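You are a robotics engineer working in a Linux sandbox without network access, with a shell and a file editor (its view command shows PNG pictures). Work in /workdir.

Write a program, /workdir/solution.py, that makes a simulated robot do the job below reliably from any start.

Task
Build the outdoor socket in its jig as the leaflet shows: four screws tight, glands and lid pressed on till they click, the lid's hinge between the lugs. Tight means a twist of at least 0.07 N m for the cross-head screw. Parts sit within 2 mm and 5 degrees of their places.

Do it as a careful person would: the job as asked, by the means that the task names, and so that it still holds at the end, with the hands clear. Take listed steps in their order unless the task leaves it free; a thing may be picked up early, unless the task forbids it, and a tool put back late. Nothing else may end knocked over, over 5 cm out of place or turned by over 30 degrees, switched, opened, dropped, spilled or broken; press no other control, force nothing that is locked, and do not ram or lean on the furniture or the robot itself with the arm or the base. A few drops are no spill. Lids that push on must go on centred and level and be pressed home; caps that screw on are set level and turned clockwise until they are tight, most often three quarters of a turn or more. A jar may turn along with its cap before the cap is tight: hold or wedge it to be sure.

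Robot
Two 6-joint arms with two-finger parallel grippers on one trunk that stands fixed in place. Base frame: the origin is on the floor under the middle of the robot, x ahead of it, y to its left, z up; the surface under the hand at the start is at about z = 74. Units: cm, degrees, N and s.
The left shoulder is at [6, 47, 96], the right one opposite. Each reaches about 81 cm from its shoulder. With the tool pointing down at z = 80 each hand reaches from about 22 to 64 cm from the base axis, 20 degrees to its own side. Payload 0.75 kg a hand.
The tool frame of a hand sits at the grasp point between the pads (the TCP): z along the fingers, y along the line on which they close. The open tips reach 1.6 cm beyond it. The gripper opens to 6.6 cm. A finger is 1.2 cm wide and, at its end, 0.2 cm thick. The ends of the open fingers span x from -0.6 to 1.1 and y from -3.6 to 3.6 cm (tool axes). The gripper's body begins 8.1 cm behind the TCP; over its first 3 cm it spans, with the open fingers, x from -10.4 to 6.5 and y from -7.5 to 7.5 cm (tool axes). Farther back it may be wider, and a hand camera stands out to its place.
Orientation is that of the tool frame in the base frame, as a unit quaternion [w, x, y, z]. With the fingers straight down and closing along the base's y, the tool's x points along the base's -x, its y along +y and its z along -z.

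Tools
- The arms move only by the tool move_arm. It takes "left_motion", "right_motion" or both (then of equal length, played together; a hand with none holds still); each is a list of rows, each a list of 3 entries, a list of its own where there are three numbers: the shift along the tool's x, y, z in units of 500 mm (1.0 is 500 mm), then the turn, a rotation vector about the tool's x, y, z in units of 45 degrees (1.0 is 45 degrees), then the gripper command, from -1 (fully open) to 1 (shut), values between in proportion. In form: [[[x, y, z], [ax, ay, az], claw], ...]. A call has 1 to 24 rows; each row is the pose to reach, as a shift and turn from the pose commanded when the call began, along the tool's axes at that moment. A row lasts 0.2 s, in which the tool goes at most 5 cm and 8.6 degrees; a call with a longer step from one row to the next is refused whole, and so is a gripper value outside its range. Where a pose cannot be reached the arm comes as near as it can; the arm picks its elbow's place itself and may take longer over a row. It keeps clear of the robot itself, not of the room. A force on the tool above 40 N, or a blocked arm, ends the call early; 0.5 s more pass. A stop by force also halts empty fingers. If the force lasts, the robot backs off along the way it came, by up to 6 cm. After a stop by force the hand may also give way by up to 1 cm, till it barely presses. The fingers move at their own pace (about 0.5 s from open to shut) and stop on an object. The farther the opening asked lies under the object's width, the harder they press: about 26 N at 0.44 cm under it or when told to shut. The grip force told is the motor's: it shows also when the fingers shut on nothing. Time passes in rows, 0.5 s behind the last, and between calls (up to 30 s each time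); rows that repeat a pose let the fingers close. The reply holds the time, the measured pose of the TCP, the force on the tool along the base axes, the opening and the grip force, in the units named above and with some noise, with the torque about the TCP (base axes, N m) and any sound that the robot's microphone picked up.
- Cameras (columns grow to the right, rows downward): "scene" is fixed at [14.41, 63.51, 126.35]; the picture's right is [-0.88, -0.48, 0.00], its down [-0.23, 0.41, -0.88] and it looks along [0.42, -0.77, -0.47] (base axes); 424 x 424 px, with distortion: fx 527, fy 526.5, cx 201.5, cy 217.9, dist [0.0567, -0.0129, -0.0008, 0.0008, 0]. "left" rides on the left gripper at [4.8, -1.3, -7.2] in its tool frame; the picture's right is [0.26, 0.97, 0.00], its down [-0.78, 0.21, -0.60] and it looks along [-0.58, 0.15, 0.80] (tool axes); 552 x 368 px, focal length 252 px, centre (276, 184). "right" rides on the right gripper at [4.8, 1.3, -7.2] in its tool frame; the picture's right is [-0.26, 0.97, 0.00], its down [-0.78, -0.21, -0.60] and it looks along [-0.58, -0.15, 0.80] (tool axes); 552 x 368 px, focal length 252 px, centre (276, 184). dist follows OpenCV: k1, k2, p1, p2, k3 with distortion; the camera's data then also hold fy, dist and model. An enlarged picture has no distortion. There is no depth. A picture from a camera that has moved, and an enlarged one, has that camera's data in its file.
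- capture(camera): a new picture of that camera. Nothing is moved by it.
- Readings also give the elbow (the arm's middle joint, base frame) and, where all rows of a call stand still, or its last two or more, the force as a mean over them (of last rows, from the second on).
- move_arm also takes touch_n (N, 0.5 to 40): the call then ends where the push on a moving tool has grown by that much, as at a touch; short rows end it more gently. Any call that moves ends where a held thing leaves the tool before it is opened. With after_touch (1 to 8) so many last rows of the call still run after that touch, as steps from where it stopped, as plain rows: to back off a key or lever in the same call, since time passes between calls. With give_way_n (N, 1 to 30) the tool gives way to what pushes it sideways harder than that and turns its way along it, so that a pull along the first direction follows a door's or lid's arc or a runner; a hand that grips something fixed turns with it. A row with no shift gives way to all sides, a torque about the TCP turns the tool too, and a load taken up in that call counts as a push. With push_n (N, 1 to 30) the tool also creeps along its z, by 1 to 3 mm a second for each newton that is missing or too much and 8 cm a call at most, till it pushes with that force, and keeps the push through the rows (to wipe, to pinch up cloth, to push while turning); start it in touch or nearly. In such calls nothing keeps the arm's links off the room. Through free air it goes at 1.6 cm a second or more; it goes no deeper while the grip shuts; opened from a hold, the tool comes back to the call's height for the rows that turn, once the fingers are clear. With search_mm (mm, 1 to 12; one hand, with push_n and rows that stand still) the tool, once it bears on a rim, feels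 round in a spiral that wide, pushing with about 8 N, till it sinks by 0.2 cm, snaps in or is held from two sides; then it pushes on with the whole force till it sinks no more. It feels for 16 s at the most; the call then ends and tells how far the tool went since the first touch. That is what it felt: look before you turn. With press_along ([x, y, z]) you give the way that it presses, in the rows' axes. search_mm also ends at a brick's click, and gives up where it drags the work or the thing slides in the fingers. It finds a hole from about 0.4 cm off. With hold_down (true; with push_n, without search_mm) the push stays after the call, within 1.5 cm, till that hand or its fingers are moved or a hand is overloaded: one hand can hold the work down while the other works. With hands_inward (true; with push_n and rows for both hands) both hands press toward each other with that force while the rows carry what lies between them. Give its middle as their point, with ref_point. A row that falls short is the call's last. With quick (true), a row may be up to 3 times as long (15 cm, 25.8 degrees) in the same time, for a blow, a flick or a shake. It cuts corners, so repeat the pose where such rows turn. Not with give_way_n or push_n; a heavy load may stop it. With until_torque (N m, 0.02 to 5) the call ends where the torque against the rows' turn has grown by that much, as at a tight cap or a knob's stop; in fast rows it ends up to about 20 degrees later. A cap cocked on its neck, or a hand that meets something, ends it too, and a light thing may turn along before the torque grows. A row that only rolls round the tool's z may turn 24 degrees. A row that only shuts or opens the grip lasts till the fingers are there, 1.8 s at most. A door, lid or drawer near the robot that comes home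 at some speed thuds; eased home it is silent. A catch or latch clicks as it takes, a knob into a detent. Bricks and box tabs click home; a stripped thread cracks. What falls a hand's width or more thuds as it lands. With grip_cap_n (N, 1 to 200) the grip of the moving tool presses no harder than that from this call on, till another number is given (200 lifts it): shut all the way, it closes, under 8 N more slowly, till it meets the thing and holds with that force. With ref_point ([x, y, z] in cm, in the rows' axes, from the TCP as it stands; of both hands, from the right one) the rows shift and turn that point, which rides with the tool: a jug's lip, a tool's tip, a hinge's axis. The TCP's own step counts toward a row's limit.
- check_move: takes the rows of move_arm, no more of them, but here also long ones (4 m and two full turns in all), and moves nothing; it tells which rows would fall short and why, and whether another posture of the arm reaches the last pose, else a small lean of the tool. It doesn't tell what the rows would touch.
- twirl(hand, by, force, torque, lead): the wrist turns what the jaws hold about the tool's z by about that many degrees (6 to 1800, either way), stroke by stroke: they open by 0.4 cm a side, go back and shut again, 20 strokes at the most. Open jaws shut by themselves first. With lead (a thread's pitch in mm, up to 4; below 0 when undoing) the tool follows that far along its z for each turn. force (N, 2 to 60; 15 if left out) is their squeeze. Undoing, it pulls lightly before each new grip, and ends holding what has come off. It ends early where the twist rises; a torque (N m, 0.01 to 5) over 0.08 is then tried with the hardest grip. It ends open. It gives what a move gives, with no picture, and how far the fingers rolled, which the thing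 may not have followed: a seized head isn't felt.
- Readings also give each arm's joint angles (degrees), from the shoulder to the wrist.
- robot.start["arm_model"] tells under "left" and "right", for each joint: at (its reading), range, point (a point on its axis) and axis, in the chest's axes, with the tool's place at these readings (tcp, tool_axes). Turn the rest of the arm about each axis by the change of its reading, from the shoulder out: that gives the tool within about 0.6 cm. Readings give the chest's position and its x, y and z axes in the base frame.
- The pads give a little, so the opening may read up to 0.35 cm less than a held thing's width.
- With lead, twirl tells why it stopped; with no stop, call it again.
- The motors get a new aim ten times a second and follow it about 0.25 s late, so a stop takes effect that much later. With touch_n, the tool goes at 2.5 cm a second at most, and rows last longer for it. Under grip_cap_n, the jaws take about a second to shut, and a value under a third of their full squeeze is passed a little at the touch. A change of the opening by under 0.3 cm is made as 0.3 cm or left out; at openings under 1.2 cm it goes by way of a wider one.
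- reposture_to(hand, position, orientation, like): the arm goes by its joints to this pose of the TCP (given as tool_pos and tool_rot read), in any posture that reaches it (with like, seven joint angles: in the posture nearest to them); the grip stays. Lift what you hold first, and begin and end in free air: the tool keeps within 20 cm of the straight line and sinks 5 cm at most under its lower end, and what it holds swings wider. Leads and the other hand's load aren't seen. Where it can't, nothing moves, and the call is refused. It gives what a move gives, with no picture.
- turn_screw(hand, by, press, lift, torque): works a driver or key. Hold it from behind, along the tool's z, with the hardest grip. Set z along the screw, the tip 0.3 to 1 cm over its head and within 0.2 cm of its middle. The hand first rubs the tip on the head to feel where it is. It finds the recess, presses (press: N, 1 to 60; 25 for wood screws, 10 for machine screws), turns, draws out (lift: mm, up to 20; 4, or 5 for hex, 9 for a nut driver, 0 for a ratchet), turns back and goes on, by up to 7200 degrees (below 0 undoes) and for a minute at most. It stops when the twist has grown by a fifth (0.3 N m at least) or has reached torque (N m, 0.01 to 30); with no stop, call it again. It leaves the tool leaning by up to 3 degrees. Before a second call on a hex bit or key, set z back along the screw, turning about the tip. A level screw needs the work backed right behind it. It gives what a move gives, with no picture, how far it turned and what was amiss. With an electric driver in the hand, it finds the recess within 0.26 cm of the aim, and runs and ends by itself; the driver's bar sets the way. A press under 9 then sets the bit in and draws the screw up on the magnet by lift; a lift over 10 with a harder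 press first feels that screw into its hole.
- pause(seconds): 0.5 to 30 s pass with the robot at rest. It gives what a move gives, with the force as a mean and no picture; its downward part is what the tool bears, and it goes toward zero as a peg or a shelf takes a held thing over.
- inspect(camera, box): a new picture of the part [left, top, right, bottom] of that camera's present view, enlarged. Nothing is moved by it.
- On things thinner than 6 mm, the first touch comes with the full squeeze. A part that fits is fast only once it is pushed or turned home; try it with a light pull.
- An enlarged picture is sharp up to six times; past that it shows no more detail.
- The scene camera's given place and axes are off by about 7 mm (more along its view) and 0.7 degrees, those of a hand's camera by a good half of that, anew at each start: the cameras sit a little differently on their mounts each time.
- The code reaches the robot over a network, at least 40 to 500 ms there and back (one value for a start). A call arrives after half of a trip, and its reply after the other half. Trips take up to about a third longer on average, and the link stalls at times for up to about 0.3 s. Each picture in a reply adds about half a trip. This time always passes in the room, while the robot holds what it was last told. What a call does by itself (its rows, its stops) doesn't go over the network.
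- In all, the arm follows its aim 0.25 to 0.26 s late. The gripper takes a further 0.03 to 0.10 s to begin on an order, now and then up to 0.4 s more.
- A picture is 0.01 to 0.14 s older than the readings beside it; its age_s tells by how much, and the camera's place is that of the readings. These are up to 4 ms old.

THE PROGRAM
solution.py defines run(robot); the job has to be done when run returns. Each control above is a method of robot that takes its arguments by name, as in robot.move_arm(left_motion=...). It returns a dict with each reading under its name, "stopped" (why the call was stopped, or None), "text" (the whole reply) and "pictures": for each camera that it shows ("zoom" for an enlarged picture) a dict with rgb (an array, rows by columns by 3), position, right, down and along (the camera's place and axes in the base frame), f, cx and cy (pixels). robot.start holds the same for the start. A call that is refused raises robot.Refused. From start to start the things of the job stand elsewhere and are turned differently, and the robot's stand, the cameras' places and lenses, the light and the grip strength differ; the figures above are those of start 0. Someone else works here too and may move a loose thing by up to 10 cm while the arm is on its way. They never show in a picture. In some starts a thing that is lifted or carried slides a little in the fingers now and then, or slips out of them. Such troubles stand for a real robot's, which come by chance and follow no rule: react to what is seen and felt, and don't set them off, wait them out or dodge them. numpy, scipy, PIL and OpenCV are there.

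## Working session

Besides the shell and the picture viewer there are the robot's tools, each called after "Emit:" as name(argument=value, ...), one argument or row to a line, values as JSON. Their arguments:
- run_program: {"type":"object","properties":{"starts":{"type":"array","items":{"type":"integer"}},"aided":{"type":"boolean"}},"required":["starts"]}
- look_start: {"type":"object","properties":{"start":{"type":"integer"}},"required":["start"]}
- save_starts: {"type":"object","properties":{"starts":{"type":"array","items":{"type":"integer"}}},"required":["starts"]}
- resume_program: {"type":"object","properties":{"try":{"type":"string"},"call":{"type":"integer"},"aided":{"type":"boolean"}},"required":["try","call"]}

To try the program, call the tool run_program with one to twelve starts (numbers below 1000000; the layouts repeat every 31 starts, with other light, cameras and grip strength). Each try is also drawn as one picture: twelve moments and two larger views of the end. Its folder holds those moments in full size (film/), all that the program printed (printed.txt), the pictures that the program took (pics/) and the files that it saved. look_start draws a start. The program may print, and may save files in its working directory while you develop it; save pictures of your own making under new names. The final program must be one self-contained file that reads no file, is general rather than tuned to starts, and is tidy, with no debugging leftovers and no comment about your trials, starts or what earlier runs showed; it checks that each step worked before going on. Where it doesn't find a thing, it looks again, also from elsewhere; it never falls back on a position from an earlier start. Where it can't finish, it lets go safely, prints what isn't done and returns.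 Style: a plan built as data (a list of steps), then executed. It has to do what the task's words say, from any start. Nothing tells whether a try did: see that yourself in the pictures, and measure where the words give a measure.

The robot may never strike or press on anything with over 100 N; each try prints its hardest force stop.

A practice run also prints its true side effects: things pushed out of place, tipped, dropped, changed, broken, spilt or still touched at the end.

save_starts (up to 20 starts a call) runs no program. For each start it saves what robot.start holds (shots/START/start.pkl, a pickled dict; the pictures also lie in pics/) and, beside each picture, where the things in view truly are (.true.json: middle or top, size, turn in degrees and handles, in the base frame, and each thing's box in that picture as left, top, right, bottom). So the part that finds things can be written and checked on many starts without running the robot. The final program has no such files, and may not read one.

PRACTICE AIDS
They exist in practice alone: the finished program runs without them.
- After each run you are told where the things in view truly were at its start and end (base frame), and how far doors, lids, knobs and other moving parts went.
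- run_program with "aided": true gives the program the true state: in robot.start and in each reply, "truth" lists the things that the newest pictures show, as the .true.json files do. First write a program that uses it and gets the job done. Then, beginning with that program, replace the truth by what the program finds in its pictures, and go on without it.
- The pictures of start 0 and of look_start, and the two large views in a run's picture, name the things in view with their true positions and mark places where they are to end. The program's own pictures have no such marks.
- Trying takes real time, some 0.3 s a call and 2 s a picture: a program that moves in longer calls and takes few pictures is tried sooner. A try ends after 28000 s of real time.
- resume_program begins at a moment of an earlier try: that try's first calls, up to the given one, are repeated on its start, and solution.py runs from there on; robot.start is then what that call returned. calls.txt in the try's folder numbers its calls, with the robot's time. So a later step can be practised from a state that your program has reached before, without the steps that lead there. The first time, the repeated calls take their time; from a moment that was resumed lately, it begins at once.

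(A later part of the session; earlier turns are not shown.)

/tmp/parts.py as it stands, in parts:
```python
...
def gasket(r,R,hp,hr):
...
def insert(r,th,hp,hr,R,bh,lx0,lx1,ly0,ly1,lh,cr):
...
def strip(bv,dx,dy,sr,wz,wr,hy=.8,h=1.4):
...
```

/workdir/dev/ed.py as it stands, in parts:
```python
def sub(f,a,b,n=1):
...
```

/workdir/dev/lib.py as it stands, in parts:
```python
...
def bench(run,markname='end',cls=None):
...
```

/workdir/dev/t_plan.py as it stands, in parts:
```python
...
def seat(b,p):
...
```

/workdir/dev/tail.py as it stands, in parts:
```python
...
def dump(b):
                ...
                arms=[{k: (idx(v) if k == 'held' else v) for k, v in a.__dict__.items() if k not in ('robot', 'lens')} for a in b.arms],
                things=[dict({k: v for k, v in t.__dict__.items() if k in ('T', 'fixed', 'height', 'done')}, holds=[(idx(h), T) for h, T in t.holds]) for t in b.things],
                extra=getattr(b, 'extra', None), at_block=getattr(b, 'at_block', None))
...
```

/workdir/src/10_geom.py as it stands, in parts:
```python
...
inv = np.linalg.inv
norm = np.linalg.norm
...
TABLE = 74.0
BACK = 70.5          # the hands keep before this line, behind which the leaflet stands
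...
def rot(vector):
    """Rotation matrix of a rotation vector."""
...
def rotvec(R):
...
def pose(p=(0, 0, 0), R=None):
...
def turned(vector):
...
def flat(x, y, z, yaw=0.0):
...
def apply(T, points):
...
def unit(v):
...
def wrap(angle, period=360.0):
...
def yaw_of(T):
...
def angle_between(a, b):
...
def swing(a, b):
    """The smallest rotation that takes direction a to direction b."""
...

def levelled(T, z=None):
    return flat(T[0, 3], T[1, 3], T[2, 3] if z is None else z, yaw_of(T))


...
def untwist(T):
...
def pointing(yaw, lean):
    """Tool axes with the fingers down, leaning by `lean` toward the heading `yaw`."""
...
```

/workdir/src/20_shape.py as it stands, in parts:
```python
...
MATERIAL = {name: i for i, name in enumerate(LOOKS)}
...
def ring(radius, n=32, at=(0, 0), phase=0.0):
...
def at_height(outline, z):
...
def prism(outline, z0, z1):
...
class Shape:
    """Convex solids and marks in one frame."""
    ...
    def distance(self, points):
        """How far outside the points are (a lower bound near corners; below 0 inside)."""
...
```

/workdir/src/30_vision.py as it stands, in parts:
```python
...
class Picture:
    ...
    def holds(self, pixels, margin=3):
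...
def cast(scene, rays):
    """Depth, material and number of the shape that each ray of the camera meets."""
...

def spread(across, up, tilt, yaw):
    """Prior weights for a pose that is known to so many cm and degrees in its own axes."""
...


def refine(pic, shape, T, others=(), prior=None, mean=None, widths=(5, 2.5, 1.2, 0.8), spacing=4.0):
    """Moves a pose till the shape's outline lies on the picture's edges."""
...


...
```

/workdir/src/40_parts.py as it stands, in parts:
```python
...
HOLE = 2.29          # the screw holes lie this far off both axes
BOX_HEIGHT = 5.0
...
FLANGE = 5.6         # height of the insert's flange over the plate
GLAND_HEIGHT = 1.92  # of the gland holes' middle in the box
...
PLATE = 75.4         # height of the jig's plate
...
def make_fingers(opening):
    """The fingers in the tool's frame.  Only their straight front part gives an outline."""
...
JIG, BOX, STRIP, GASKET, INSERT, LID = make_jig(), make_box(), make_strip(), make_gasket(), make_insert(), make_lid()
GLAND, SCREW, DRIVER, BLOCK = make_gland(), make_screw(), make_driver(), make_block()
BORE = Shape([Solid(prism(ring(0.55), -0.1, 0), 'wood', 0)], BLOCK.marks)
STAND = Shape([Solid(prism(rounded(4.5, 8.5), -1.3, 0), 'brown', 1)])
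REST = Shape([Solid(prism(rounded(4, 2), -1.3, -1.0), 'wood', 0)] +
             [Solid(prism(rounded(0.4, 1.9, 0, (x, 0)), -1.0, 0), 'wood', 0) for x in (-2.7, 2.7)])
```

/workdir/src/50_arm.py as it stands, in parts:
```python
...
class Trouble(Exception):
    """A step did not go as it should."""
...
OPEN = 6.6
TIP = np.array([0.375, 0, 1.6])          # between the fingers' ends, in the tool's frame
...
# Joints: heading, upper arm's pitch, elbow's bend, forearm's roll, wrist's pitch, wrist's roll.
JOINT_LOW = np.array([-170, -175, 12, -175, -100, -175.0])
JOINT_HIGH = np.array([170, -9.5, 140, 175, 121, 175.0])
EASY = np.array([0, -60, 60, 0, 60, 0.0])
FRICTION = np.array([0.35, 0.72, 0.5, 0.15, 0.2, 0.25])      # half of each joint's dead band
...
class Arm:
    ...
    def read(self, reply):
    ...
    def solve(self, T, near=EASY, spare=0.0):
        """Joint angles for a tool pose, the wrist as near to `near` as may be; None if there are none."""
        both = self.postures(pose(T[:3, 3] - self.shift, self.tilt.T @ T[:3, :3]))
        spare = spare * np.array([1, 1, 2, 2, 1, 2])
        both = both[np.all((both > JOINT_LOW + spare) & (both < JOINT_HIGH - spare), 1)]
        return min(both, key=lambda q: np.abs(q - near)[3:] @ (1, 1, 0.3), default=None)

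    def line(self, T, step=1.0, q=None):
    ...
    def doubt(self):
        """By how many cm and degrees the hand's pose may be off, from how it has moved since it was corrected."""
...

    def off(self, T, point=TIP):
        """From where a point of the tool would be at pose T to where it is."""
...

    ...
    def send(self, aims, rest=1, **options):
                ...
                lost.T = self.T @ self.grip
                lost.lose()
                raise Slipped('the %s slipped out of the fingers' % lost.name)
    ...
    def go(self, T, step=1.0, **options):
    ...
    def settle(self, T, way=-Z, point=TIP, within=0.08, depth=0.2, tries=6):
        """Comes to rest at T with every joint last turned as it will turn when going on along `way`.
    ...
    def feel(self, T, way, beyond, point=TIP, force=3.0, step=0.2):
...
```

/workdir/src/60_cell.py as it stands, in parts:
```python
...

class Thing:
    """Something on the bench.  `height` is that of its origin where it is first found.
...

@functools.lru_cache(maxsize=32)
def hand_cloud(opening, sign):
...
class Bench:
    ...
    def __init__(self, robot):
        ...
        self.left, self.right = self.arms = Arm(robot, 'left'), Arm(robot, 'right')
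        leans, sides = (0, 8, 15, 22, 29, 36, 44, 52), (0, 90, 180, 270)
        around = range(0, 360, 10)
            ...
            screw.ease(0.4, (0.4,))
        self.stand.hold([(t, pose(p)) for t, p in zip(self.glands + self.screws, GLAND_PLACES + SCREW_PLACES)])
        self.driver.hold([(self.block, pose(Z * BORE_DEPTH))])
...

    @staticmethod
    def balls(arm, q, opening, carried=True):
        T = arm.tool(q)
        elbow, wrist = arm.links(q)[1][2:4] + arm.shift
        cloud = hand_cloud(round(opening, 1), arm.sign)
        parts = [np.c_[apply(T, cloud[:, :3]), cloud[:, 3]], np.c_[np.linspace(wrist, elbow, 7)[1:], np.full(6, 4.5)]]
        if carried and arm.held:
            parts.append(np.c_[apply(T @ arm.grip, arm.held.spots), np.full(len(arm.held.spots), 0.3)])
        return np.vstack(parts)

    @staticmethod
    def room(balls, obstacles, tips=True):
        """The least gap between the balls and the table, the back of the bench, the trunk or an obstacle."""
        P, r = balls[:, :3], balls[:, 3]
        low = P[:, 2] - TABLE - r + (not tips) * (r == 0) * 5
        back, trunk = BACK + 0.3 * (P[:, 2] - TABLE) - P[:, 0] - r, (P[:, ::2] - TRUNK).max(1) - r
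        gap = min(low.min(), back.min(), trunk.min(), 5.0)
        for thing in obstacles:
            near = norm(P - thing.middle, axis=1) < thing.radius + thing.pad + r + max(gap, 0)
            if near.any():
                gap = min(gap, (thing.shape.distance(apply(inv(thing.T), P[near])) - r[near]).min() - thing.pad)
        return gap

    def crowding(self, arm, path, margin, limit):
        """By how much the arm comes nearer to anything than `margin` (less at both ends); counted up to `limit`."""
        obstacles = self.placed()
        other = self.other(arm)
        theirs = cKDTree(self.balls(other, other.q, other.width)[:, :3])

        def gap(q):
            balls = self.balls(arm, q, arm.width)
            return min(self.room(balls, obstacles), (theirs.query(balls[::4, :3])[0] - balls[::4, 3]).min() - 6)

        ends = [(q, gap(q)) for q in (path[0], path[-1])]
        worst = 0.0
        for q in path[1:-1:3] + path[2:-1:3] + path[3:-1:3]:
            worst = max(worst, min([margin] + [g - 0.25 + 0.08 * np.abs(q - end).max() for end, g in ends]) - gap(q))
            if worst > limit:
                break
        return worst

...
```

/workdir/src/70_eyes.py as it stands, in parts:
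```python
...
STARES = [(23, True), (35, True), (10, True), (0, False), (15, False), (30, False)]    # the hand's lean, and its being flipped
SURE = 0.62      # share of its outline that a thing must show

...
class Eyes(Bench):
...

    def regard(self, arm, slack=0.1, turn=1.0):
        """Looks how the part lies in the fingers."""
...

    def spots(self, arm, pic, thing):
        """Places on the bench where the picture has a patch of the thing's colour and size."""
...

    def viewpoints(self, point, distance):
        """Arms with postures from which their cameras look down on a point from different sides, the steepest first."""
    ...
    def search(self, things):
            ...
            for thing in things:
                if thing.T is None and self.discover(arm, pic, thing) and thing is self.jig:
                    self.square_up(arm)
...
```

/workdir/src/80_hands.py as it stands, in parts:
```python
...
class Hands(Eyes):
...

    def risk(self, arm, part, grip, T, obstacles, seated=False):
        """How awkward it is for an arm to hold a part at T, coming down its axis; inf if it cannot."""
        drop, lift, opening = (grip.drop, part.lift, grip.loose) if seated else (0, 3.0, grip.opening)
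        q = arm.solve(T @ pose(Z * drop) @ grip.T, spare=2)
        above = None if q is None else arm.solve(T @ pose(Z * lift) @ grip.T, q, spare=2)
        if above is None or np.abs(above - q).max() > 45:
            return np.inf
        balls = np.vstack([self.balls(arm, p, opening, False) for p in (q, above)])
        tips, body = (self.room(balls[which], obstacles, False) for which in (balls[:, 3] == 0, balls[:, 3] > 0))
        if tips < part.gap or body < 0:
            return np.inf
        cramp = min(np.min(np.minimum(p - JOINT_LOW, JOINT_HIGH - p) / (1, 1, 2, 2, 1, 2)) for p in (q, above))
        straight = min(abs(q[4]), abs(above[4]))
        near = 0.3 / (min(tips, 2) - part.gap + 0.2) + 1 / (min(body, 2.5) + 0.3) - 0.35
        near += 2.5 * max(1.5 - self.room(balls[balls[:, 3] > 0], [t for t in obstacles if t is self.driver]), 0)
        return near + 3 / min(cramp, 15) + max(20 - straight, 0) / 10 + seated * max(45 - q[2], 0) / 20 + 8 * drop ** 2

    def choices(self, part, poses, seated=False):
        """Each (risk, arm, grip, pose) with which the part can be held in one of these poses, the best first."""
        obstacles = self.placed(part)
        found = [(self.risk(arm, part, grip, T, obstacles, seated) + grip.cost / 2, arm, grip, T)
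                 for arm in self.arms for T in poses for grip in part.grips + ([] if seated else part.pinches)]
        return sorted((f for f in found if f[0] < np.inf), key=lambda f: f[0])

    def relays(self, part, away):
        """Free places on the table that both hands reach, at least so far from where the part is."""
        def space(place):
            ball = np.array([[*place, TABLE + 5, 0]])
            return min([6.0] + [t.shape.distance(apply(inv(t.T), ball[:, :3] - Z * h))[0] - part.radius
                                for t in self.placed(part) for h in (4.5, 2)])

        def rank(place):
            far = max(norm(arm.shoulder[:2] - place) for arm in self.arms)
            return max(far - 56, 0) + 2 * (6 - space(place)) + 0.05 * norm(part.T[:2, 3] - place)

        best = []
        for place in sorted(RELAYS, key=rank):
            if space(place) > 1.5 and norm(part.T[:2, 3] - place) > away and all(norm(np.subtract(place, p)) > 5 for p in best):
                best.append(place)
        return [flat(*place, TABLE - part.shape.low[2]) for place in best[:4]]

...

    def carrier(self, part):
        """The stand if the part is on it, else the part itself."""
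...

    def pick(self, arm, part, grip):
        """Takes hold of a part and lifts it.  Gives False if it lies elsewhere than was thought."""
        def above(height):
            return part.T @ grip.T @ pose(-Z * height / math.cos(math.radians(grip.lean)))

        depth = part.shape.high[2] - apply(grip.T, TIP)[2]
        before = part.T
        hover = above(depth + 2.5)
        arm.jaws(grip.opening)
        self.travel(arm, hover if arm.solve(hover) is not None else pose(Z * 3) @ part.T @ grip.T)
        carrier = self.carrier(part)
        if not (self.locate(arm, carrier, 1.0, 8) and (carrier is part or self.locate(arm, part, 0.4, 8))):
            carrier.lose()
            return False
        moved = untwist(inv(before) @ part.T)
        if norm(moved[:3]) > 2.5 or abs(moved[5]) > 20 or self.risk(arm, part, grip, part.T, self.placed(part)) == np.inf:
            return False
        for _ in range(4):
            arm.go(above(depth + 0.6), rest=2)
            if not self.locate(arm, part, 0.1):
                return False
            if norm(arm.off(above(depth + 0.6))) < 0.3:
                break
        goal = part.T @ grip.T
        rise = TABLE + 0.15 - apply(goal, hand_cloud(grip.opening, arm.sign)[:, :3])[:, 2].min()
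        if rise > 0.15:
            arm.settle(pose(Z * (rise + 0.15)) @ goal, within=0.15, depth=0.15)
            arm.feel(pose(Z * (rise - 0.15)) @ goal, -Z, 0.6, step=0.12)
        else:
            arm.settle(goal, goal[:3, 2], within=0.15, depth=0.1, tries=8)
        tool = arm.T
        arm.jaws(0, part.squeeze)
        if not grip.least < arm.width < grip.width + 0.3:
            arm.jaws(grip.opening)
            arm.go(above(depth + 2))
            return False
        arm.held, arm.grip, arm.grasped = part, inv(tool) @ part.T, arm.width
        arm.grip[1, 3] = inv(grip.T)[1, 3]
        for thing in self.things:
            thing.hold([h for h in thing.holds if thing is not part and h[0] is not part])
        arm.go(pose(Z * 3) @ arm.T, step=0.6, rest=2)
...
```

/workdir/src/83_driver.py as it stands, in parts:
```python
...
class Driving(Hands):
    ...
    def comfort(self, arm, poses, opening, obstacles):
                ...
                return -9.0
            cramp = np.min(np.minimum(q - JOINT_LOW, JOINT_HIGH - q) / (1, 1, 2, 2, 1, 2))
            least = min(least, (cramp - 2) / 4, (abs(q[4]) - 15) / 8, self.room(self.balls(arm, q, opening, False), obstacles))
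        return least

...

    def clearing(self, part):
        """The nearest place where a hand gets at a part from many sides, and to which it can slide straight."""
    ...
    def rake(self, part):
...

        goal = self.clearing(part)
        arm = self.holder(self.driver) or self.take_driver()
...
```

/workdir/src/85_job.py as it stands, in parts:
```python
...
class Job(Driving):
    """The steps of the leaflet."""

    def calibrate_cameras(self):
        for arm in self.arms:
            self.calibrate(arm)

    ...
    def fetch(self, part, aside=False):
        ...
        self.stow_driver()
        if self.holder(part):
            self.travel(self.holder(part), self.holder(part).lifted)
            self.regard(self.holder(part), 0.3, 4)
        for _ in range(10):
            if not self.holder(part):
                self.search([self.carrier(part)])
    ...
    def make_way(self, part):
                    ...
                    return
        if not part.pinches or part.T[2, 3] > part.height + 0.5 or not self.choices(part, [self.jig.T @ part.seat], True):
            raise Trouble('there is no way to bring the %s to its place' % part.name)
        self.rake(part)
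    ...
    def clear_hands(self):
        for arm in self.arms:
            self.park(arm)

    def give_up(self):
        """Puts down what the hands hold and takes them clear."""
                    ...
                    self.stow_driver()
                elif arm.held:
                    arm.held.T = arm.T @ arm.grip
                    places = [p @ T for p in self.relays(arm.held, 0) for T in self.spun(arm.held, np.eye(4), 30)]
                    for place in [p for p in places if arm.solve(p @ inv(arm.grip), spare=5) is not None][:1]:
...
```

```bash
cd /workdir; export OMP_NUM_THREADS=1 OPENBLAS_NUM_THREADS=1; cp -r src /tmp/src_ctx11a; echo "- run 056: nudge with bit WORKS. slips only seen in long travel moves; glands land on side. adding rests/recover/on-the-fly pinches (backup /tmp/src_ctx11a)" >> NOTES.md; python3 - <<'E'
import sys,re; sys.path.insert(0,'dev')
from ed import sub
def cut(f,a,b,new):
    s=open(f).read(); i=s.index(a); j=s.index(b,i) if b else len(s); open(f,'w').write(s[:i]+new+s[j:])
# ---- geometry / vision
sub('src/10_geom.py','''def levelled(T, z=None):
    return flat(T[0, 3], T[1, 3], T[2, 3] if z is None else z, yaw_of(T))
''','''def levelled(T, up=Z):
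    """The pose T tipped about its origin till its own direction `up` is the vertical."""
    return pose(T[:3, 3], swing(T[:3, :3] @ up, Z) @ T[:3, :3])
''')
cut('src/30_vision.py','def spread(','def refine(','''def spread(across, along, tilt, yaw, up=Z):
    """Prior weights for a pose that is known to so many cm and degrees across and along its own direction `up`."""
    axis = np.outer(up, up)
    return (np.kron(np.diag([across ** -2.0, tilt ** -2.0]), np.eye(3) - axis) +
            np.kron(np.diag([along ** -2.0, yaw ** -2.0]), axis))


''')
# ---- arm
sub('src/50_arm.py',"JOINT_LOW = np.array([-170, -175, 12,","JOINT_LOW = np.array([-170, -175, 5,")
sub('src/50_arm.py',"JOINT_HIGH = np.array([170, -9.5, 140, 175, 121, 175.0])\n","JOINT_HIGH = np.array([170, -9.2, 140, 175, 121, 175.0])\nMARGINS = np.array([1, 1, 3, 2, 1, 2])                       # how much room to its limits each needs\n")
sub('src/50_arm.py',"""        spare = spare * np.array([1, 1, 2, 2, 1, 2])
        both = both[np.all((both > JOINT_LOW + spare) & (both < JOINT_HIGH - spare), 1)]
        return min(both, key=lambda q: np.abs(q - near)[3:] @ (1, 1, 0.3), default=None)
""","""        return min(both[self.leeway(both) > spare], key=lambda q: np.abs(q - near)[3:] @ (1, 1, 0.3), default=None)

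    @staticmethod
    def leeway(q):
        return (np.minimum(q - JOINT_LOW, JOINT_HIGH - q) / MARGINS).min(-1)
""")
sub('src/50_arm.py',"lost.lose()","lost.lose(fallen=True)")
sub('src/50_arm.py','''    def off(self, T, point=TIP):''','''    @contextlib.contextmanager
    def as_at_jig(self):
        """For planning: assumes the correction that was last found at the jig."""
        kept, (self.shift, self.tilt) = (self.shift, self.tilt), self.trusted
        yield
        self.shift, self.tilt = kept

    def off(self, T, point=TIP):''')
sub('src/83_driver.py',"""            cramp = np.min(np.minimum(q - JOINT_LOW, JOINT_HIGH - q) / (1, 1, 2, 2, 1, 2))
            least = min(least, (cramp - 2) / 4, (abs(q[4]) - 15) / 8, self.room(self.balls(arm, q, opening, False), obstacles))
""","""            room = self.room(self.balls(arm, q, opening, False), obstacles)
            least = min(least, (arm.leeway(q) - 2) / 4, (abs(q[4]) - 15) / 8, room)
""")
# ---- things
cut('src/60_cell.py','class Thing:','@functools.lru_cache(maxsize=32)','''LEANS = (0, 8, 15, 22, 29, 36, 44, 52)


class Thing:
    """Something on the bench.  `height` is that of its origin where it is first found.

    It looks the same again after a turn by `period`; 0 stands for any turn.
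    `tumbles` are the turns into the poses in which it may lie after a fall.
    """

    def __init__(self, name, shape, height, colour=None, period=360, tumbles=()):
        self.name, self.shape, self.height = name, shape, height
        self.colour, self.period = colour, period
        self.radius = norm(shape.points - shape.centre, axis=1).max()
        self.T = self.last_seen = None
        self.fixed = self.fallen = False
        self.pad, self.focus = 0.0, shape.points
        self.hold([])
        self.skin = np.vstack([np.linspace(s.a, s.b, 9).reshape(-1, 3) for s in shape.solids])
        self.spots = self.skin[np.unique((self.skin / min(1.5, self.radius / 2)).round(), axis=0, return_index=True)[1]]
        self.rests = [pose(-np.r_[R[:2] @ shape.centre, (shape.points @ R[2]).min()], R) for R in map(rot, tumbles)]

    @property
    def middle(self):
        return apply(self.T, self.shape.centre)

    @property
    def up(self):
        """The vertical in the thing's own axes."""
        return self.T[2, :3]

    @property
    def tumbled(self):
        return self.up[2] < 0.9

    @property
    def heights(self):
        return apply(self.T, self.shape.points)[:, 2]

    def spun(self, T, angles):
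        """The pose T turned about the vertical through the thing's middle."""
        return [T @ pose(self.shape.centre, rot(T[2, :3] * a)) @ pose(-self.shape.centre) for a in angles]

    def facings(self, T, step):
        """The pose T turned about the vertical in all the ways that look different."""
        return self.spun(T, np.arange(0, (self.period or 1) if abs(T[2, 2]) > 0.9 else 360, step))

    def hold(self, pairs):
        """Notes the things that come with this one, each with its place; it is known by their looks too."""
        self.holds = pairs
        self.look = Shape(self.shape.solids + [s.moved(place) for t, place in pairs for s in t.shape.solids],
                          self.shape.marks + [m.moved(place) for t, place in pairs for m in t.shape.marks])

    def put(self, T):
        """Notes where the thing lies, and with it all that comes with it."""
        self.T = T
        for thing, place in self.holds:
            thing.T = None if T is None else T @ place

    def lose(self, fallen=False):
        self.last_seen, self.fixed = np.r_[self.middle[:2], TABLE + 1], False
        self.fallen |= fallen
        self.put(None)


class Grip:
    """A way to hold a part: the fingers' ends meet it at height z, `ahead` and `aside` of its axis.

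    The fingers come with `opening`.  At the seat they let go with `loose`, from `drop` above it.
    In a `rough` grip the part may turn till it is `least` wide.
    """

    def __init__(self, width, opening, z, heading, lean, flipped, ahead, aside, cost):
        R = pointing(heading, lean) @ rot(Z * 180 * flipped)
        self.T = pose(rot(Z * heading) @ (ahead, aside, z) - R @ TIP, R)
        self.width, self.opening, self.lean, self.flipped = width, opening, lean, flipped
        self.loose, self.drop, self.drop_cost = opening, 0.0, 0.0
        self.least, self.rough = max(width - 0.5, width / 2), False
        self.cost = cost + lean / 60 + 0.12 * ahead


def grips(width, opening, z, headings, leans, aheads=(0,), asides=(0,), plain=0.0, cost=0.0):
    """All of these grips.  `plain` is the further cost of a hand whose camera is on the robot's side."""
    return [Grip(width, opening, z, heading, lean, flipped, ahead, aside, cost + (not flipped) * plain)
            for heading in headings for lean in leans for flipped in (True, False) for ahead in aheads
            for aside in asides if ahead <= lean / 9]


def past(solids, ways):
    """The grips whose fingers keep off these solids of the part while they shut."""
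    shape = Shape(solids)
    return [g for g in ways if all(shape.distance(apply(g.T, hand_cloud(opening, 1)[:, :3])).min() > 0.3
                                   for opening in (g.width, (g.width + g.opening) / 2, g.opening))]


class Part(Thing):
    """A part of the socket.  `seat` is its place in the jig; it comes there along its axis from `lift` away.

    `waist` is the height on its axis about which it may be pinched from any side.
    """

    def __init__(self, name, shape, height, colour, period, tumbles, seat, lift, ways, waist, squeeze=200, gap=0.15):
        super().__init__(name, shape, height, colour, period, tumbles)
        self.seat, self.lift, self.grips, self.waist, self.squeeze, self.gap = seat, lift, ways, waist, squeeze, gap
        self.round = shape in (GLAND, SCREW)
        self.chance = np.random.default_rng(0)

    def alike(self, T):
        """The poses that are as good as T."""
        return [T @ turned(Z * a) for a in np.arange(0, 360, 7.5 if self.round else self.period)]

    def ease(self, play, drops=(0.0,), gap=0.12, cost=0.0):
        """Has the fingers open by no more than `play` at the seat, and stop where they are still `gap` off the box."""
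        for grip in self.grips:
            grip.loose = grip.width + play
            cloud = apply(grip.T, np.vstack([hand_cloud(w, 1)[:, :3] for w in (grip.width, grip.loose)]))
            grip.drop = next((d for d in drops if BOX.distance(apply(self.seat, cloud + Z * d)).min() > gap), drops[-1])
            grip.drop_cost = cost * (grip.drop ** 2 - drops[0] ** 2)

    def pinches(self):
        """Grips on whatever stands out most as the part lies now.  They only serve to move it."""
        if self.waist is None:
            return []
        axis = min(self.T[:3, :3].T, key=lambda a: abs(a[2]))
        frame = inv(self.T) @ flat(*apply(self.T, Z * self.waist), math.degrees(math.atan2(axis[1], axis[0])))
        points, found = apply(inv(frame), self.skin), []
        for lean, flipped in itertools.product(LEANS[::2] + LEANS[-1:], (True, False)):
            z, sides = max(points[:, 2].min() + 0.1 + lean / 130, -0.15), []
            for heading in range(0, 360, 15):
                x, y, depth = apply(inv(Grip(0, 0, z, heading, lean, flipped, 0, 0, 0).T), points).T
                back = TIP[2] - depth
                caught = (back > -0.2) & (x > -0.35 - 0.36 * back) & (x < 1.1 + 0.205 * back)
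                sides.append([(y * s * (-1) ** flipped - 0.1 * np.maximum(back, 0))[caught].max() for s in (1, -1)])
            widths = np.sum(sides, 1)
            for k in np.nonzero(widths < OPEN - 0.55)[0]:
                grip = Grip(widths[k], min(widths[k] + 1.2, OPEN), z, 15 * k, lean, flipped, 0, (sides[k][0] - sides[k][1]) / 2, 1)
                grip.T = frame @ grip.T
                grip.rough = bool(k % 6 or widths[k] > min(widths[k - 1], widths[k + 1]) + 0.05)
                if grip.rough or self.round:
                    grip.least = max(widths.min() - 0.6, 0.3)
                    grip.cost += grip.rough + 0.7 * (widths[k] - widths.min())
                grip.cost += self.chance.uniform(0, 0.5)       # so that another one gets its turn if this one fails
                found.append(grip)
        return found


''')
cut('src/60_cell.py',"        leans, sides = (0, 8","        self.stand.hold(","""        sides, around = (0, 90, 180, 270), range(0, 360, 10)
        faces = [0 * X, 90 * X, 90 * Y, 180 * X]
        self.jig = Thing('jig', JIG, PLATE, 'dark', 90)
        self.stand = Thing('stand', STAND, TABLE + 1.3, 'brown')
        self.driver = Thing('electric driver', DRIVER, TABLE + 0.6, 'blue')
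        self.driver.pad, self.driver.focus = 0.6, DRIVER.points[DRIVER.points[:, 2] < 12]
        self.block = Thing('tool block', BLOCK, TABLE + 7)
        self.bore = Thing('hole in the tool block', BORE, TABLE + 7, period=0)
        self.rest = Thing('gasket rest', REST, TABLE + 1.3)
        self.rest.pad = 0.15
        self.box = Part('box', BOX, TABLE, 'white', 180, faces, np.eye(4), 7.2,
                        grips(6.0, OPEN, 3.9, sides, LEANS, (0, 0.8), plain=0.6) +
                        grips(6.0, OPEN, 4.3, sides, (29, 33, 36, 40), (0.8, 1.2), plain=0.6, cost=0.5), 3.8, gap=0.1)
        self.strip = Part('terminal strip', STRIP, TABLE, 'white', 180, faces, pose(Z * 0.3), 6.5,
                          grips(1.5, 2.8, 1.17, (0, 180), LEANS + (12, 18, 25), (0, 0.7, 1.0, 1.3), plain=0.3) +
                          grips(3.4, 4.6, 0.6, (90, 270), LEANS), 0.9, gap=0.0)
        nut = [g for z, cost in ((0.6, 0), (0.72, 0.6), (0.84, 1.6))
               for g in grips(2.28, 3.0, z, (0,), (30, 37, 44, 51, 58, 64), (0.13,), cost=cost)]
        self.glands = [Part(side + ' gland', GLAND, TABLE + 1.3, 'white', 60, faces[:2] + faces[3:],
                            pose((0, 3 * s, GLAND_HEIGHT), rot(X * -90 * s)), 2.2, nut, 0.6, gap=0.05)
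                       for side, s in (('right', -1), ('left', 1))]
        self.gasket = Part('gasket', GASKET, TABLE + 1.3, 'dark', 90, faces[:1], pose(Z * BOX_HEIGHT), 2.5,
                           grips(0.42, 1.5, -0.15, sides, LEANS, asides=(-2.8, 2.8), plain=0.3), None, 10)
        self.insert = Part('insert', INSERT, TABLE + 2.9, 'blue', 360, [0 * X, 71 * X, -71 * X, 71 * Y, -71 * Y, 180 * X],
                           pose(Z * (BOX_HEIGHT + 0.2)), 4.8,
                           past(INSERT.solids[3:], grips(4.62, 5.8, 0.75, around, LEANS, plain=0.3)), 1.0)
        self.lid = Part('lid', LID, TABLE, 'blue', 360, faces[::3], pose(Z * FLANGE), 3.0,
                        past(LID.solids[1:], grips(5.3, OPEN, 0.35, around, LEANS, plain=0.3)), 0.55, gap=0.0)
        head = [g for z, cost in ((-0.4, 0), (-0.3, 0.8)) for g in grips(0.9, 1.6, z, (0,), LEANS[1:], cost=cost) if not g.flipped]
        self.screws = [Part('screw %d' % (k + 1), SCREW, TABLE + 2.2, 'white', 0, [82.4 * X, 180 * X],
                            pose((HOLE * sx, HOLE * sy, FLANGE + 0.8)), 2.6, head, -0.3, 12, gap=0.02)
                       for k, (sx, sy) in enumerate([(1, 1), (1, -1), (-1, 1), (-1, -1)])]
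        self.strip.ease(0.45, np.arange(0.65, 4, 0.05), 0.1, cost=2)
        self.gasket.ease(1.0, np.arange(0.2, 1, 0.05), cost=8)
        self.glands[0].ease(0.35)
        self.screws[0].ease(0.4, (0.4,))
""")
# ---- eyes
f='src/70_eyes.py'
cut(f,"    @staticmethod\n    def anchor(","    def regard(",'''    @staticmethod
    def anchor(arm, thing, fit):
        """Corrects the hand's pose by a thing whose height and tilt are known, and a loose thing's pose by it."""
        def seen():
            return arm.T @ arm.camera @ fit.T

        arm.sighted = arm.q
        if thing.fixed:
            arm.tilt = thing.T[:3, :3] @ seen()[:3, :3].T @ arm.tilt
            arm.shift = arm.shift + (thing.T - seen())[:3, 3]
            if fit.score > 0.75:
                arm.trusted = arm.shift, arm.tilt
        else:
            share = np.clip(10 * thing.radius / norm(fit.T[:3, 3]) - 0.6, 0, 1) * (not thing.tumbled)
            arm.tilt = rot(share * rotvec(swing(seen()[:3, :3] @ thing.up, Z))) @ arm.tilt
            arm.shift = arm.shift + Z * (thing.T - seen())[2, 3]
            thing.put(levelled(seen(), thing.up))

    def locate(self, arm, thing, slack=0.0, turn=0.0, sure=SURE):
        """Looks at a thing that should lie within `slack` cm and `turn` degrees of where it is thought to."""
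        cm, degrees = arm.doubt()
        reach = 2 * cm + slack + np.radians(degrees) * norm(thing.middle - arm.T[:3, 3])
        pic = self.snap(arm, apply(thing.T, thing.look.points), reach + 0.2)
        dot = not thing.period and abs(thing.up[2]) > 0.9          # it shows neither a turn nor its distance
        yaws = [0] if dot else np.arange(-(turn // 8), turn // 8 + 1) * 8
        prior = spread(reach / 2, 0.02 if dot else reach / 2, degrees, degrees + turn / 2, thing.up)
        fit = self.match(arm, pic, thing, thing.spun(thing.T, yaws), reach, prior)
        found = fit.score > (0.4 if dot else sure) and fit.count > (20 if dot else 40)
        if found and dot:
            thing.put(pose(self.on_ray(arm, fit.T[:3, 3], thing.T[2, 3]), thing.T))
        elif found:
            self.anchor(arm, thing, fit)
        return found

    @staticmethod
    def on_ray(arm, sight, height):
        """The point at that height which the camera sees in this direction of its own."""
        eye = arm.T @ arm.camera
        sight = eye[:3, :3] @ sight
        return eye[:3, 3] + sight * (height - eye[2, 3]) / sight[2]

''')
cut(f,"    def spots(self","    def viewpoints(",'''    def ground(self, places, thing):
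        """The height at which a thing would come to lie at each of these places."""
        eye = np.array([45, 0, 1000.0])
        below = [(t.shape, pose(-eye) @ t.T) for t in (self.jig, self.stand, self.block, self.box, self.insert)
                 if t in self.placed(thing)]
        return eye[2] + (TABLE - eye[2]) * np.minimum(cast(below, at_height(places, TABLE) - eye)[0], 1)

    def spots(self, arm, pic, thing):
        """Places on the bench where the picture has a patch of the thing's colour and size."""
        view, cell = inv(arm.T @ arm.camera), 0.5
        grid = np.stack(np.meshgrid(np.arange(20, BACK, cell), np.arange(-44, 44, cell), indexing='ij'), -1)

        def pixels(z):
            return pic.pixels(apply(view, np.dstack([grid, np.broadcast_to(z, grid.shape[:2])])))

        rays = pic.rays(np.mgrid[2:pic.size[1]:4, 2:pic.size[0]:4].reshape(2, -1).T[:, ::-1])
        _, material, owner = cast([(make_fingers(round(arm.width, 2)), inv(arm.camera))] +
                                  [(t.shape, view @ t.T) for t in self.placed(thing) if t.colour], rays)
        hidden = (owner >= 0) & ~np.isin(material, [MATERIAL[m] for m in CONTRASTS[thing.colour] if thing.fallen])
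        hidden = cv2.dilate(hidden.reshape((pic.size[1] + 1) // 4, -1).astype(np.uint8), np.ones((3, 3)))
        hidden = cv2.resize(hidden, tuple(pic.size), interpolation=cv2.INTER_NEAREST) > 0
        u = pixels(TABLE)
        u = u[pic.holds(u)].astype(int)
        u = u[~hidden[u[:, 1], u[:, 0]]]
        if len(u) < 50:
            return []
        mask = colour_masks(pic.smooth, (u[:, 1], u[:, 0]))[thing.colour] & ~hidden
        if thing.fallen:
            body, base = apply(thing.rests[0], thing.shape.points), self.ground(grid.reshape(-1, 2), thing)
        else:
            body, base = thing.shape.solids[0].points, np.full(grid.size // 2, thing.height)
        base = base.reshape(grid.shape[:2])
        u = pixels(base + body[:, 2].mean()).astype(np.float32)
        top = cv2.remap(mask.astype(np.float32), u[..., 0], u[..., 1], cv2.INTER_LINEAR)
        size = np.sqrt(np.prod(np.ptp(body[:, :2], axis=0))) / cell
        top = cv2.morphologyEx(top, cv2.MORPH_CLOSE, np.ones((int(min(size, 10)) | 1,) * 2), borderValue=0)
        patch = cv2.GaussianBlur(top, (0, 0), 0.35 * size) - 0.8 * cv2.GaussianBlur(top, (0, 0), 0.9 * size)
        if thing.fallen:
            patch /= 1 + (norm(grid - thing.last_seen[:2], axis=2) / 25) ** 2
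        found = []
        while len(found) < 5 and patch.max() > (0.05 if thing.fallen else 0.09):
            best = np.unravel_index(patch.argmax(), patch.shape)
            patch[norm(grid - grid[best], axis=2) < max(size * cell, 2)] = 0
            found.append(flat(*grid[best], base[best]))
        return found

    def likely(self, arm, pic, thing):
        """Poses at which a wide picture may show the thing, the best first."""
        fits = [self.match(arm, pic, thing, thing.facings(T, 12), 1 + 0.4 * thing.radius, spread(3, 1.5, 3, 10))
                for T in self.spots(arm, pic, thing)]
        fits = sorted((f for f in fits if f.shown > 0.6 and f.score > 0.4), key=lambda f: -f.score)
        return [arm.T @ arm.camera @ f.T for f in fits[:2]]

    def discover(self, arm, pic, thing):
        """Looks for a thing in a wide picture, and makes sure of it in an enlarged one."""
        for T in self.likely(arm, pic, thing):
            close = self.snap(arm, apply(T, thing.shape.points), 1.2)
            fit = self.match(arm, close, thing, thing.facings(T, 10), 1.0, spread(3, 3, 1 + arm.doubt()[1], 10))
            seen = arm.T @ arm.camera @ fit.T
            upright = angle_between(seen[:3, 2], Z) < 10 and abs(seen[2, 3] - thing.height) < 3.5
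            if fit.score > SURE and fit.shown > 0.6 and upright:
                fit.T = fit.T @ turned(Z * (wrap(yaw_of(seen), thing.period) - yaw_of(seen)))
                thing.T = pose(Z * thing.height)
                self.anchor(arm, thing, fit)
                return True
        return False

    def recover(self, arm, pic, thing):
        """Looks for a thing that may have fallen on any of its sides, and on top of something."""
        for T in self.spots(arm, pic, thing):
            reach = 1 + 0.3 * thing.radius
            close = self.snap(arm, apply(T, prism(ring(thing.radius, 8), 0, thing.radius)), reach)
            fits = [(self.match(arm, close, thing, thing.facings(T @ rest, 12), reach, spread(2, 1.2, 7, 10, rest[2, :3])), rest)
                    for rest in thing.rests]
            fit, rest = max(fits, key=lambda f: f[0].evidence)
            if fit.score > SURE and fit.shown > 0.6 and fit.count > 40:
                thing.T = seen = arm.T @ arm.camera @ fit.T
                up = max((alike[2, :3] for alike in thing.alike(rest)), key=lambda up: up @ seen[2, :3])
                height = min(TABLE, *self.ground(thing.middle[None, :2], thing), key=lambda z: abs(z + rest[2, 3] - seen[2, 3]))
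                if angle_between(up, seen[2, :3]) < 12 and abs(height + rest[2, 3] - seen[2, 3]) < 0.5 + 1.2 / thing.radius:
                    thing.T = levelled(pose(self.on_ray(arm, fit.T[:3, 3], height + rest[2, 3]), seen), up)
                return True
        return False

''')
sub(f,"                if thing.T is None and self.discover(arm, pic, thing) and thing is self.jig:","                if thing.T is None and (self.recover if thing.fallen else self.discover)(arm, pic, thing) and thing is self.jig:")
sub(f,"SURE = 0.62 ","CONTRASTS = {'white': ('slate', 'brown', 'blue'), 'blue': ('slate', 'brown', 'white', 'steel'), 'dark': ('white',), 'brown': ()}\nSURE = 0.62 ")
# ---- hands
f='src/80_hands.py'
cut(f,"    def risk(self","    def carrier(",'''    def risk(self, arm, part, grip, T, obstacles, seated=False):
        """How awkward it is for an arm to hold a part at T, coming from above or along the seat's axis; inf if it cannot."""
        tool = T @ grip.T
        if tool[2, 2] > -0.15:
            return np.inf
        drop, lift, opening = (T[:3, 2] * grip.drop, T[:3, 2] * part.lift, grip.loose) if seated else (0, Z * 3, grip.opening)
        q = arm.solve(pose(drop) @ tool, spare=2.5)
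        above = None if q is None else arm.solve(pose(lift) @ tool, q, spare=2.5)
        if above is None or np.abs(above - q).max() > 45:
            return np.inf
        balls = np.vstack([self.balls(arm, p, opening, False) for p in (q, above)])
        tips, body = (self.room(balls[which], obstacles, False) for which in (balls[:, 3] == 0, balls[:, 3] > 0))
        if tips < part.gap or body < 0 or balls[:, 2].min() < TABLE - 0.1 and part is not self.gasket:
            return np.inf
        cramp = min(arm.leeway(q), arm.leeway(above), 15)
        straight = min(abs(q[4]), abs(above[4]))
        near = 0.3 / (min(tips, 2) - part.gap + 0.2) + 1 / (min(body, 2.5) + 0.3) - 0.35
        near += 2.5 * max(1.5 - self.room(balls[balls[:, 3] > 0], [t for t in obstacles if t is self.driver]), 0)
        stretch = max(45 - q[2], 0) / 20 + 250 / min(q[2], above[2]) ** 2
        return near + 3 / cramp + max(20 - straight, 0) / 10 + grip.cost / 2 + seated * (stretch + grip.drop_cost)

    def choices(self, part, ways, poses, seated=False):
        """For each arm and grip that can hold the part in one of these poses: the least risk, and that pose."""
        obstacles, found = self.placed(part), {}
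        for arm in self.arms:
            with arm.as_at_jig() if seated else contextlib.nullcontext():
                for grip, T in itertools.product(ways, poses):
                    risk = self.risk(arm, part, grip, T, obstacles, seated)
                    if risk < found.get((arm, grip), (np.inf,))[0]:
                        found[arm, grip] = risk, T
        return found

    def relays(self, part, rests, away=0.0):
        """Poses on the table at free places that both hands reach, at least so far from where the part is."""
        def space(place):
            ball = np.array([[*place, TABLE + 5, 0]])
            return min([6.0] + [t.shape.distance(apply(inv(t.T), ball[:, :3] - Z * h))[0] - part.radius
                                for t in self.placed(part) for h in (4.5, 2)])

        def rank(place):
            far = max(norm(arm.shoulder[:2] - place) for arm in self.arms)
            return max(far - 56, 0) + 2 * (6 - space(place)) + 0.05 * norm(part.T[:2, 3] - place)

        best = []
        for place in sorted(RELAYS, key=rank):
            if space(place) > 1.5 and norm(part.T[:2, 3] - place) > away and all(norm(np.subtract(place, p)) > 5 for p in best):
                best.append(place)
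        return [T for place in best[:4] for rest in rests
                for T in part.facings(flat(*place, TABLE) @ rest, 60 if part.round and rest[2, 2] > 0.9 else 15)]

    def first_move(self, part, starts, ends, relays):
        """The arm, the grip, the poses between which to move the part, and whether that is one of the ends and no relay."""
        def cheapest(options, poses, bound):
            """The best of these ways to hold the part that also works in one of the poses."""
            found = (bound,)
            for (arm, grip), (risk, T) in options:
                for place in poses if risk + grip.cost / 2 + 0.35 < found[0] else ():
                    if not grip.rough or place[2, :3] @ T[2, :3] > 0.95:
                        found = min(found, (risk + self.risk(arm, part, grip, place, obstacles), arm, grip, T, place),
                                    key=lambda f: f[0])
            return found

        obstacles = self.placed(part)
        best = min(((risk + ends[key][0], *key, T, ends[key][1], True) for key, (risk, T) in starts.items() if key in ends),
                   key=lambda move: move[0], default=(np.inf,))
        starts, ends = (sorted(options.items(), key=lambda option: option[1][0]) for options in (starts, ends))
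        for relay in relays if starts and ends else ():
            poses = part.alike(relay)[::2 if part.round else 1]
            onward = cheapest(ends, poses, best[0] - starts[0][1][0] - 0.5)
            there = cheapest(starts, poses, best[0] - onward[0] - 0.2) if len(onward) > 1 else ()
            if len(there) > 1:
                best = (there[0] + onward[0] + 0.2, *there[1:], False)
        return best[1:]

    def plan(self, part, aside=False):
        """The next move with a part: the arm, the grip, the pose to bring it to, and whether that is its seat.

        None if there is no way.  With `aside` the part is only to be put elsewhere on the table.
        """
        pinches = part.pinches()
        starts = {**self.choices(part, part.grips, part.alike(part.T)), **self.choices(part, pinches, [part.T])}
        ends = self.choices(part, part.grips, part.alike(self.jig.T @ part.seat)[:None if part.round else 1], True)
        upright = [rest for rest in part.rests if rest[2, 2] > 0.9]
        same = [max(part.rests, key=lambda rest: max(T[2, :3] @ part.up for T in part.alike(rest)))] * bool(part.tumbled)
        better = [rest for rest in part.rests if 0.5 < rest[2, 2] - part.up[2] < 1.6]
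        if aside:
            ends = {(arm, copy.copy(grip)): end for (arm, grip), end in ends.items()}
        move = self.first_move(part, starts, ends, self.relays(part, upright + same, 12 * aside))
        seated = bool(move) and move[-1]
        if not move and starts and ends and better:
            ends = self.choices(part, [grip for grip in pinches if not grip.rough],
                                [T for relay in self.relays(part, better)[::2] for T in part.alike(relay)[::1 + 3 * part.round]])
            move = self.first_move(part, starts, ends, self.relays(part, same))
        if not move:
            return None
        arm, grip, start, goal, _ = move
        grip.cost += 0.3                       # so that another one gets its turn if this one fails
        grip = copy.copy(grip)
        grip.T = inv(part.T) @ start @ grip.T
        return arm, grip, goal @ inv(start) @ part.T, seated

''')
cut(f,"    def pick(self",None,'''    def pick(self, arm, part, grip):
        """Takes hold of a part and lifts it.  Gives False if it lies elsewhere than was thought."""
        def above(height):
            """The tool's pose on its way in, where the fingers' ends are so far over the part's top."""
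            T = part.T @ grip.T
            return T @ pose(Z * (height + part.heights.max() - apply(T, TIP)[2]) / T[2, 2])

        before, hover = part.T, above(2.5)
        arm.jaws(grip.opening)
        self.travel(arm, hover if arm.solve(hover) is not None else pose(Z * 3) @ part.T @ grip.T)
        carrier = self.carrier(part)
        if not (self.locate(arm, carrier, 1.0, 8) and (carrier is part or self.locate(arm, part, 0.4, 8))):
            carrier.lose()
            return False
        moved = untwist(inv(before) @ part.T)
        if norm(moved[:3]) > 2.5 or norm(moved[3:]) > 20 or self.risk(arm, part, grip, part.T, self.placed(part)) == np.inf:
            return False
        for _ in range(4):
            arm.go(above(0.6), rest=2)
            if not self.locate(arm, part, 0.1):
                return False
            if norm(arm.off(above(0.6))) < 0.3:
                break
        goal = part.T @ grip.T
        floor = part.heights.min() if part.tumbled else TABLE
        dig = floor - apply(goal, hand_cloud(grip.opening, arm.sign)[:, :3])[:, 2].min()
        if dig > -0.3 * part.tumbled:
            arm.settle(pose(Z * (dig + 0.3)) @ goal, within=0.15, depth=0.15)
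            arm.feel(pose(Z * dig) @ goal, -Z, 0.6, step=0.12)
        else:
            arm.settle(goal, goal[:3, 2], within=0.15, depth=0.1, tries=8)
        tool = arm.T
        arm.jaws(0, part.squeeze)
        if not grip.least < arm.width < grip.width + 0.3:
            arm.jaws(grip.opening)
            arm.go(above(2))
            return False
        arm.held, arm.grip, arm.grasped = part, inv(tool) @ part.T, arm.width
        arm.grip[1, 3] = inv(grip.T)[1, 3]
        for thing in self.things:
            thing.hold([h for h in thing.holds if thing is not part and h[0] is not part])
        arm.go(pose(Z * 3) @ arm.T, step=0.6, rest=2)
        arm.lifted = arm.q
        if not grip.rough:
            self.regard(arm, 0.15, 2)
        return True

    def release(self, arm, opening):
        part, arm.held = arm.held, None
        part.T = arm.T @ arm.grip
        arm.jaws(opening)
        return part

    def set_down(self, arm, grip, T):
        """Sets the held part on the table."""
        part = arm.held
        self.travel(arm, pose(Z * 3) @ T @ inv(arm.grip))
        if not grip.rough:
            self.regard(arm)
        tool = T @ inv(arm.grip)
        arm.go(pose(Z * 1.0) @ tool, step=0.5)
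        arm.feel(tool, -Z, 1.2, apply(arm.grip, part.shape.centre))
        arm.push([np.zeros(3)])
        self.release(arm, grip.opening)
        part.T, part.fallen = levelled(pose(np.r_[part.T[:2, 3], T[2, 3]], part.T), T[2, :3]), True
        arm.go(pose(Z * 3.5) @ arm.T, rest=2)
        if not self.locate(arm, part, 0.8, 48 if grip.rough else 8):
            part.lose()

    def put_down(self, arm):
        """Sets the held part on the table in the easiest way that there is."""
        part, grip = arm.held, copy.copy(self.errand[1])
        part.T, grip.T = arm.T @ arm.grip, inv(arm.grip)
        obstacles = self.placed(part)
        poses = [T for relay in self.relays(part, part.rests) for T in part.alike(relay)[::1 + part.round]]
        risks = [self.risk(arm, part, grip, T, obstacles) + 3 * (1 - T[2, 2]) for T in poses]
        if min(risks, default=np.inf) < np.inf:
            self.set_down(arm, grip, poses[np.argmin(risks)])
''')
f='src/83_driver.py'
cut(f,"    def clearing(self","        goal = self.clearing(part)",'''    @staticmethod
    def behind(part, way):
        """Where the bit comes down to push a part that way."""
        points = apply(part.T, part.shape.points)
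        tip = part.middle + way * (((points - part.middle) @ way).min() - 0.8)
        return np.r_[tip[:2], part.heights.min() + min(np.ptp(part.heights) / 5, 0.35)]

    def clearing(self, part):
        """The nearest place where a hand gets at a part from many sides, and to which it can slide straight."""
        def free(shift):
            points = [apply(pose(shift * k) @ part.T, part.spots) + Z * 0.3 for k in np.linspace(0, 1, 10)]
            gaps = [self.room(np.c_[p, np.zeros(len(p))], obstacles, False) for p in points]
            bit = self.behind(part, unit(shift)) + np.outer(np.arange(0.5, 9, 0.5), Z)
            return (all(gap > min(gaps[0] - 0.05 + 0.15 * k, 0.25 if raised else 1.0) for k, gap in enumerate(gaps)) and
                    self.room(np.c_[bit, np.zeros(len(bit))], obstacles) > 0.35)

        def sides(shift):
            T = flat(*(part.middle + shift)[:2], TABLE + min(np.ptp(part.heights) * 0.8, 3.6))
            return len({heading for heading, grip in probes for arm in self.arms
                        if self.risk(arm, part, grip, T, obstacles) < 1.8})

        obstacles, raised = self.placed(part), part.heights.min() > TABLE + 0.5
        probes = [(heading, grip) for heading in range(-90, 91, 15) for grip in grips(0, OPEN, 0, (heading,), (22, 36, 48))]
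        for shift in (np.r_[way, 0] * far for far in range(3, 28, 2) for way in ring(1, 24)):
            if free(shift) and sides(shift) >= 5:
                return part.middle + shift
        raise Trouble('there is no room to move the %s to' % part.name)

    def rake(self, part):
        """Pushes a part along with the driver's bit, stroke by stroke, to where a hand reaches it."""
        def stroke():
            way = (goal - part.middle) * (1, 1, 0)
            return self.behind(part, unit(way)), unit(way) * min(norm(way) + 1, 4.2)

''')
cut(f,"        goal = self.clearing(part)",None,'''        goal, part.fallen = self.clearing(part), True
        arm = self.holder(self.driver) or self.take_driver()
        for _ in range(20):
            if norm((goal - part.middle)[:2]) < 1.5:
                return
            T = self.stance(arm, *stroke())
            self.travel(arm, pose(Z * 3) @ T @ inv(arm.grip), 1.0)
            self.regard(arm)
            before = part.middle
            if not self.locate(arm, part, 1.0, 16):
                raise Trouble('the %s does not show' % part.name)
            goal = goal + part.middle - before
            tip, shift = stroke()
            tool = pose(tip, T) @ inv(arm.grip)
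            for step in (Z * 3, Z * 0, shift, shift * 0.85, shift * 0.85 + Z * 3):
                arm.go(pose(step) @ tool, step=0.4)
            part.T = pose(shift * 0.6) @ part.T
            if part.heights.min() > TABLE + 0.5 or not self.locate(arm, part, 2.0, 56):
                part.lose()
                self.search([part])
                if self.plan(part):
                    return
''')
f='src/85_job.py'
sub(f,"""        if not part.pinches or part.T[2, 3] > part.height + 0.5 or not self.choices(part, [self.jig.T @ part.seat], True):
""","""        if self.carrier(part) is not part or not self.choices(part, part.grips, part.alike(self.jig.T @ part.seat), True):
""")
cut(f,"        if self.holder(part):\n            self.travel","            if not self.holder(part):",'''        arm = self.holder(part)
        self.retried = bool(arm) and not self.retried
        if arm:
            self.travel(arm, arm.lifted)
            self.regard(arm, 0.3, 4)
            if not self.retried:
                self.put_down(arm)
        for _ in range(14):
''')
cut(f,"                elif arm.held:\n                    arm.held.T","                self.park(arm)\n\n" if 0 else "                self.park(arm)","""                elif arm.held:
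                    self.put_down(arm)
""")
sub(f,'''    """The steps of the leaflet."""
''','''    """The steps of the leaflet."""

    errand = at_block = None
    retried = False
''')
E
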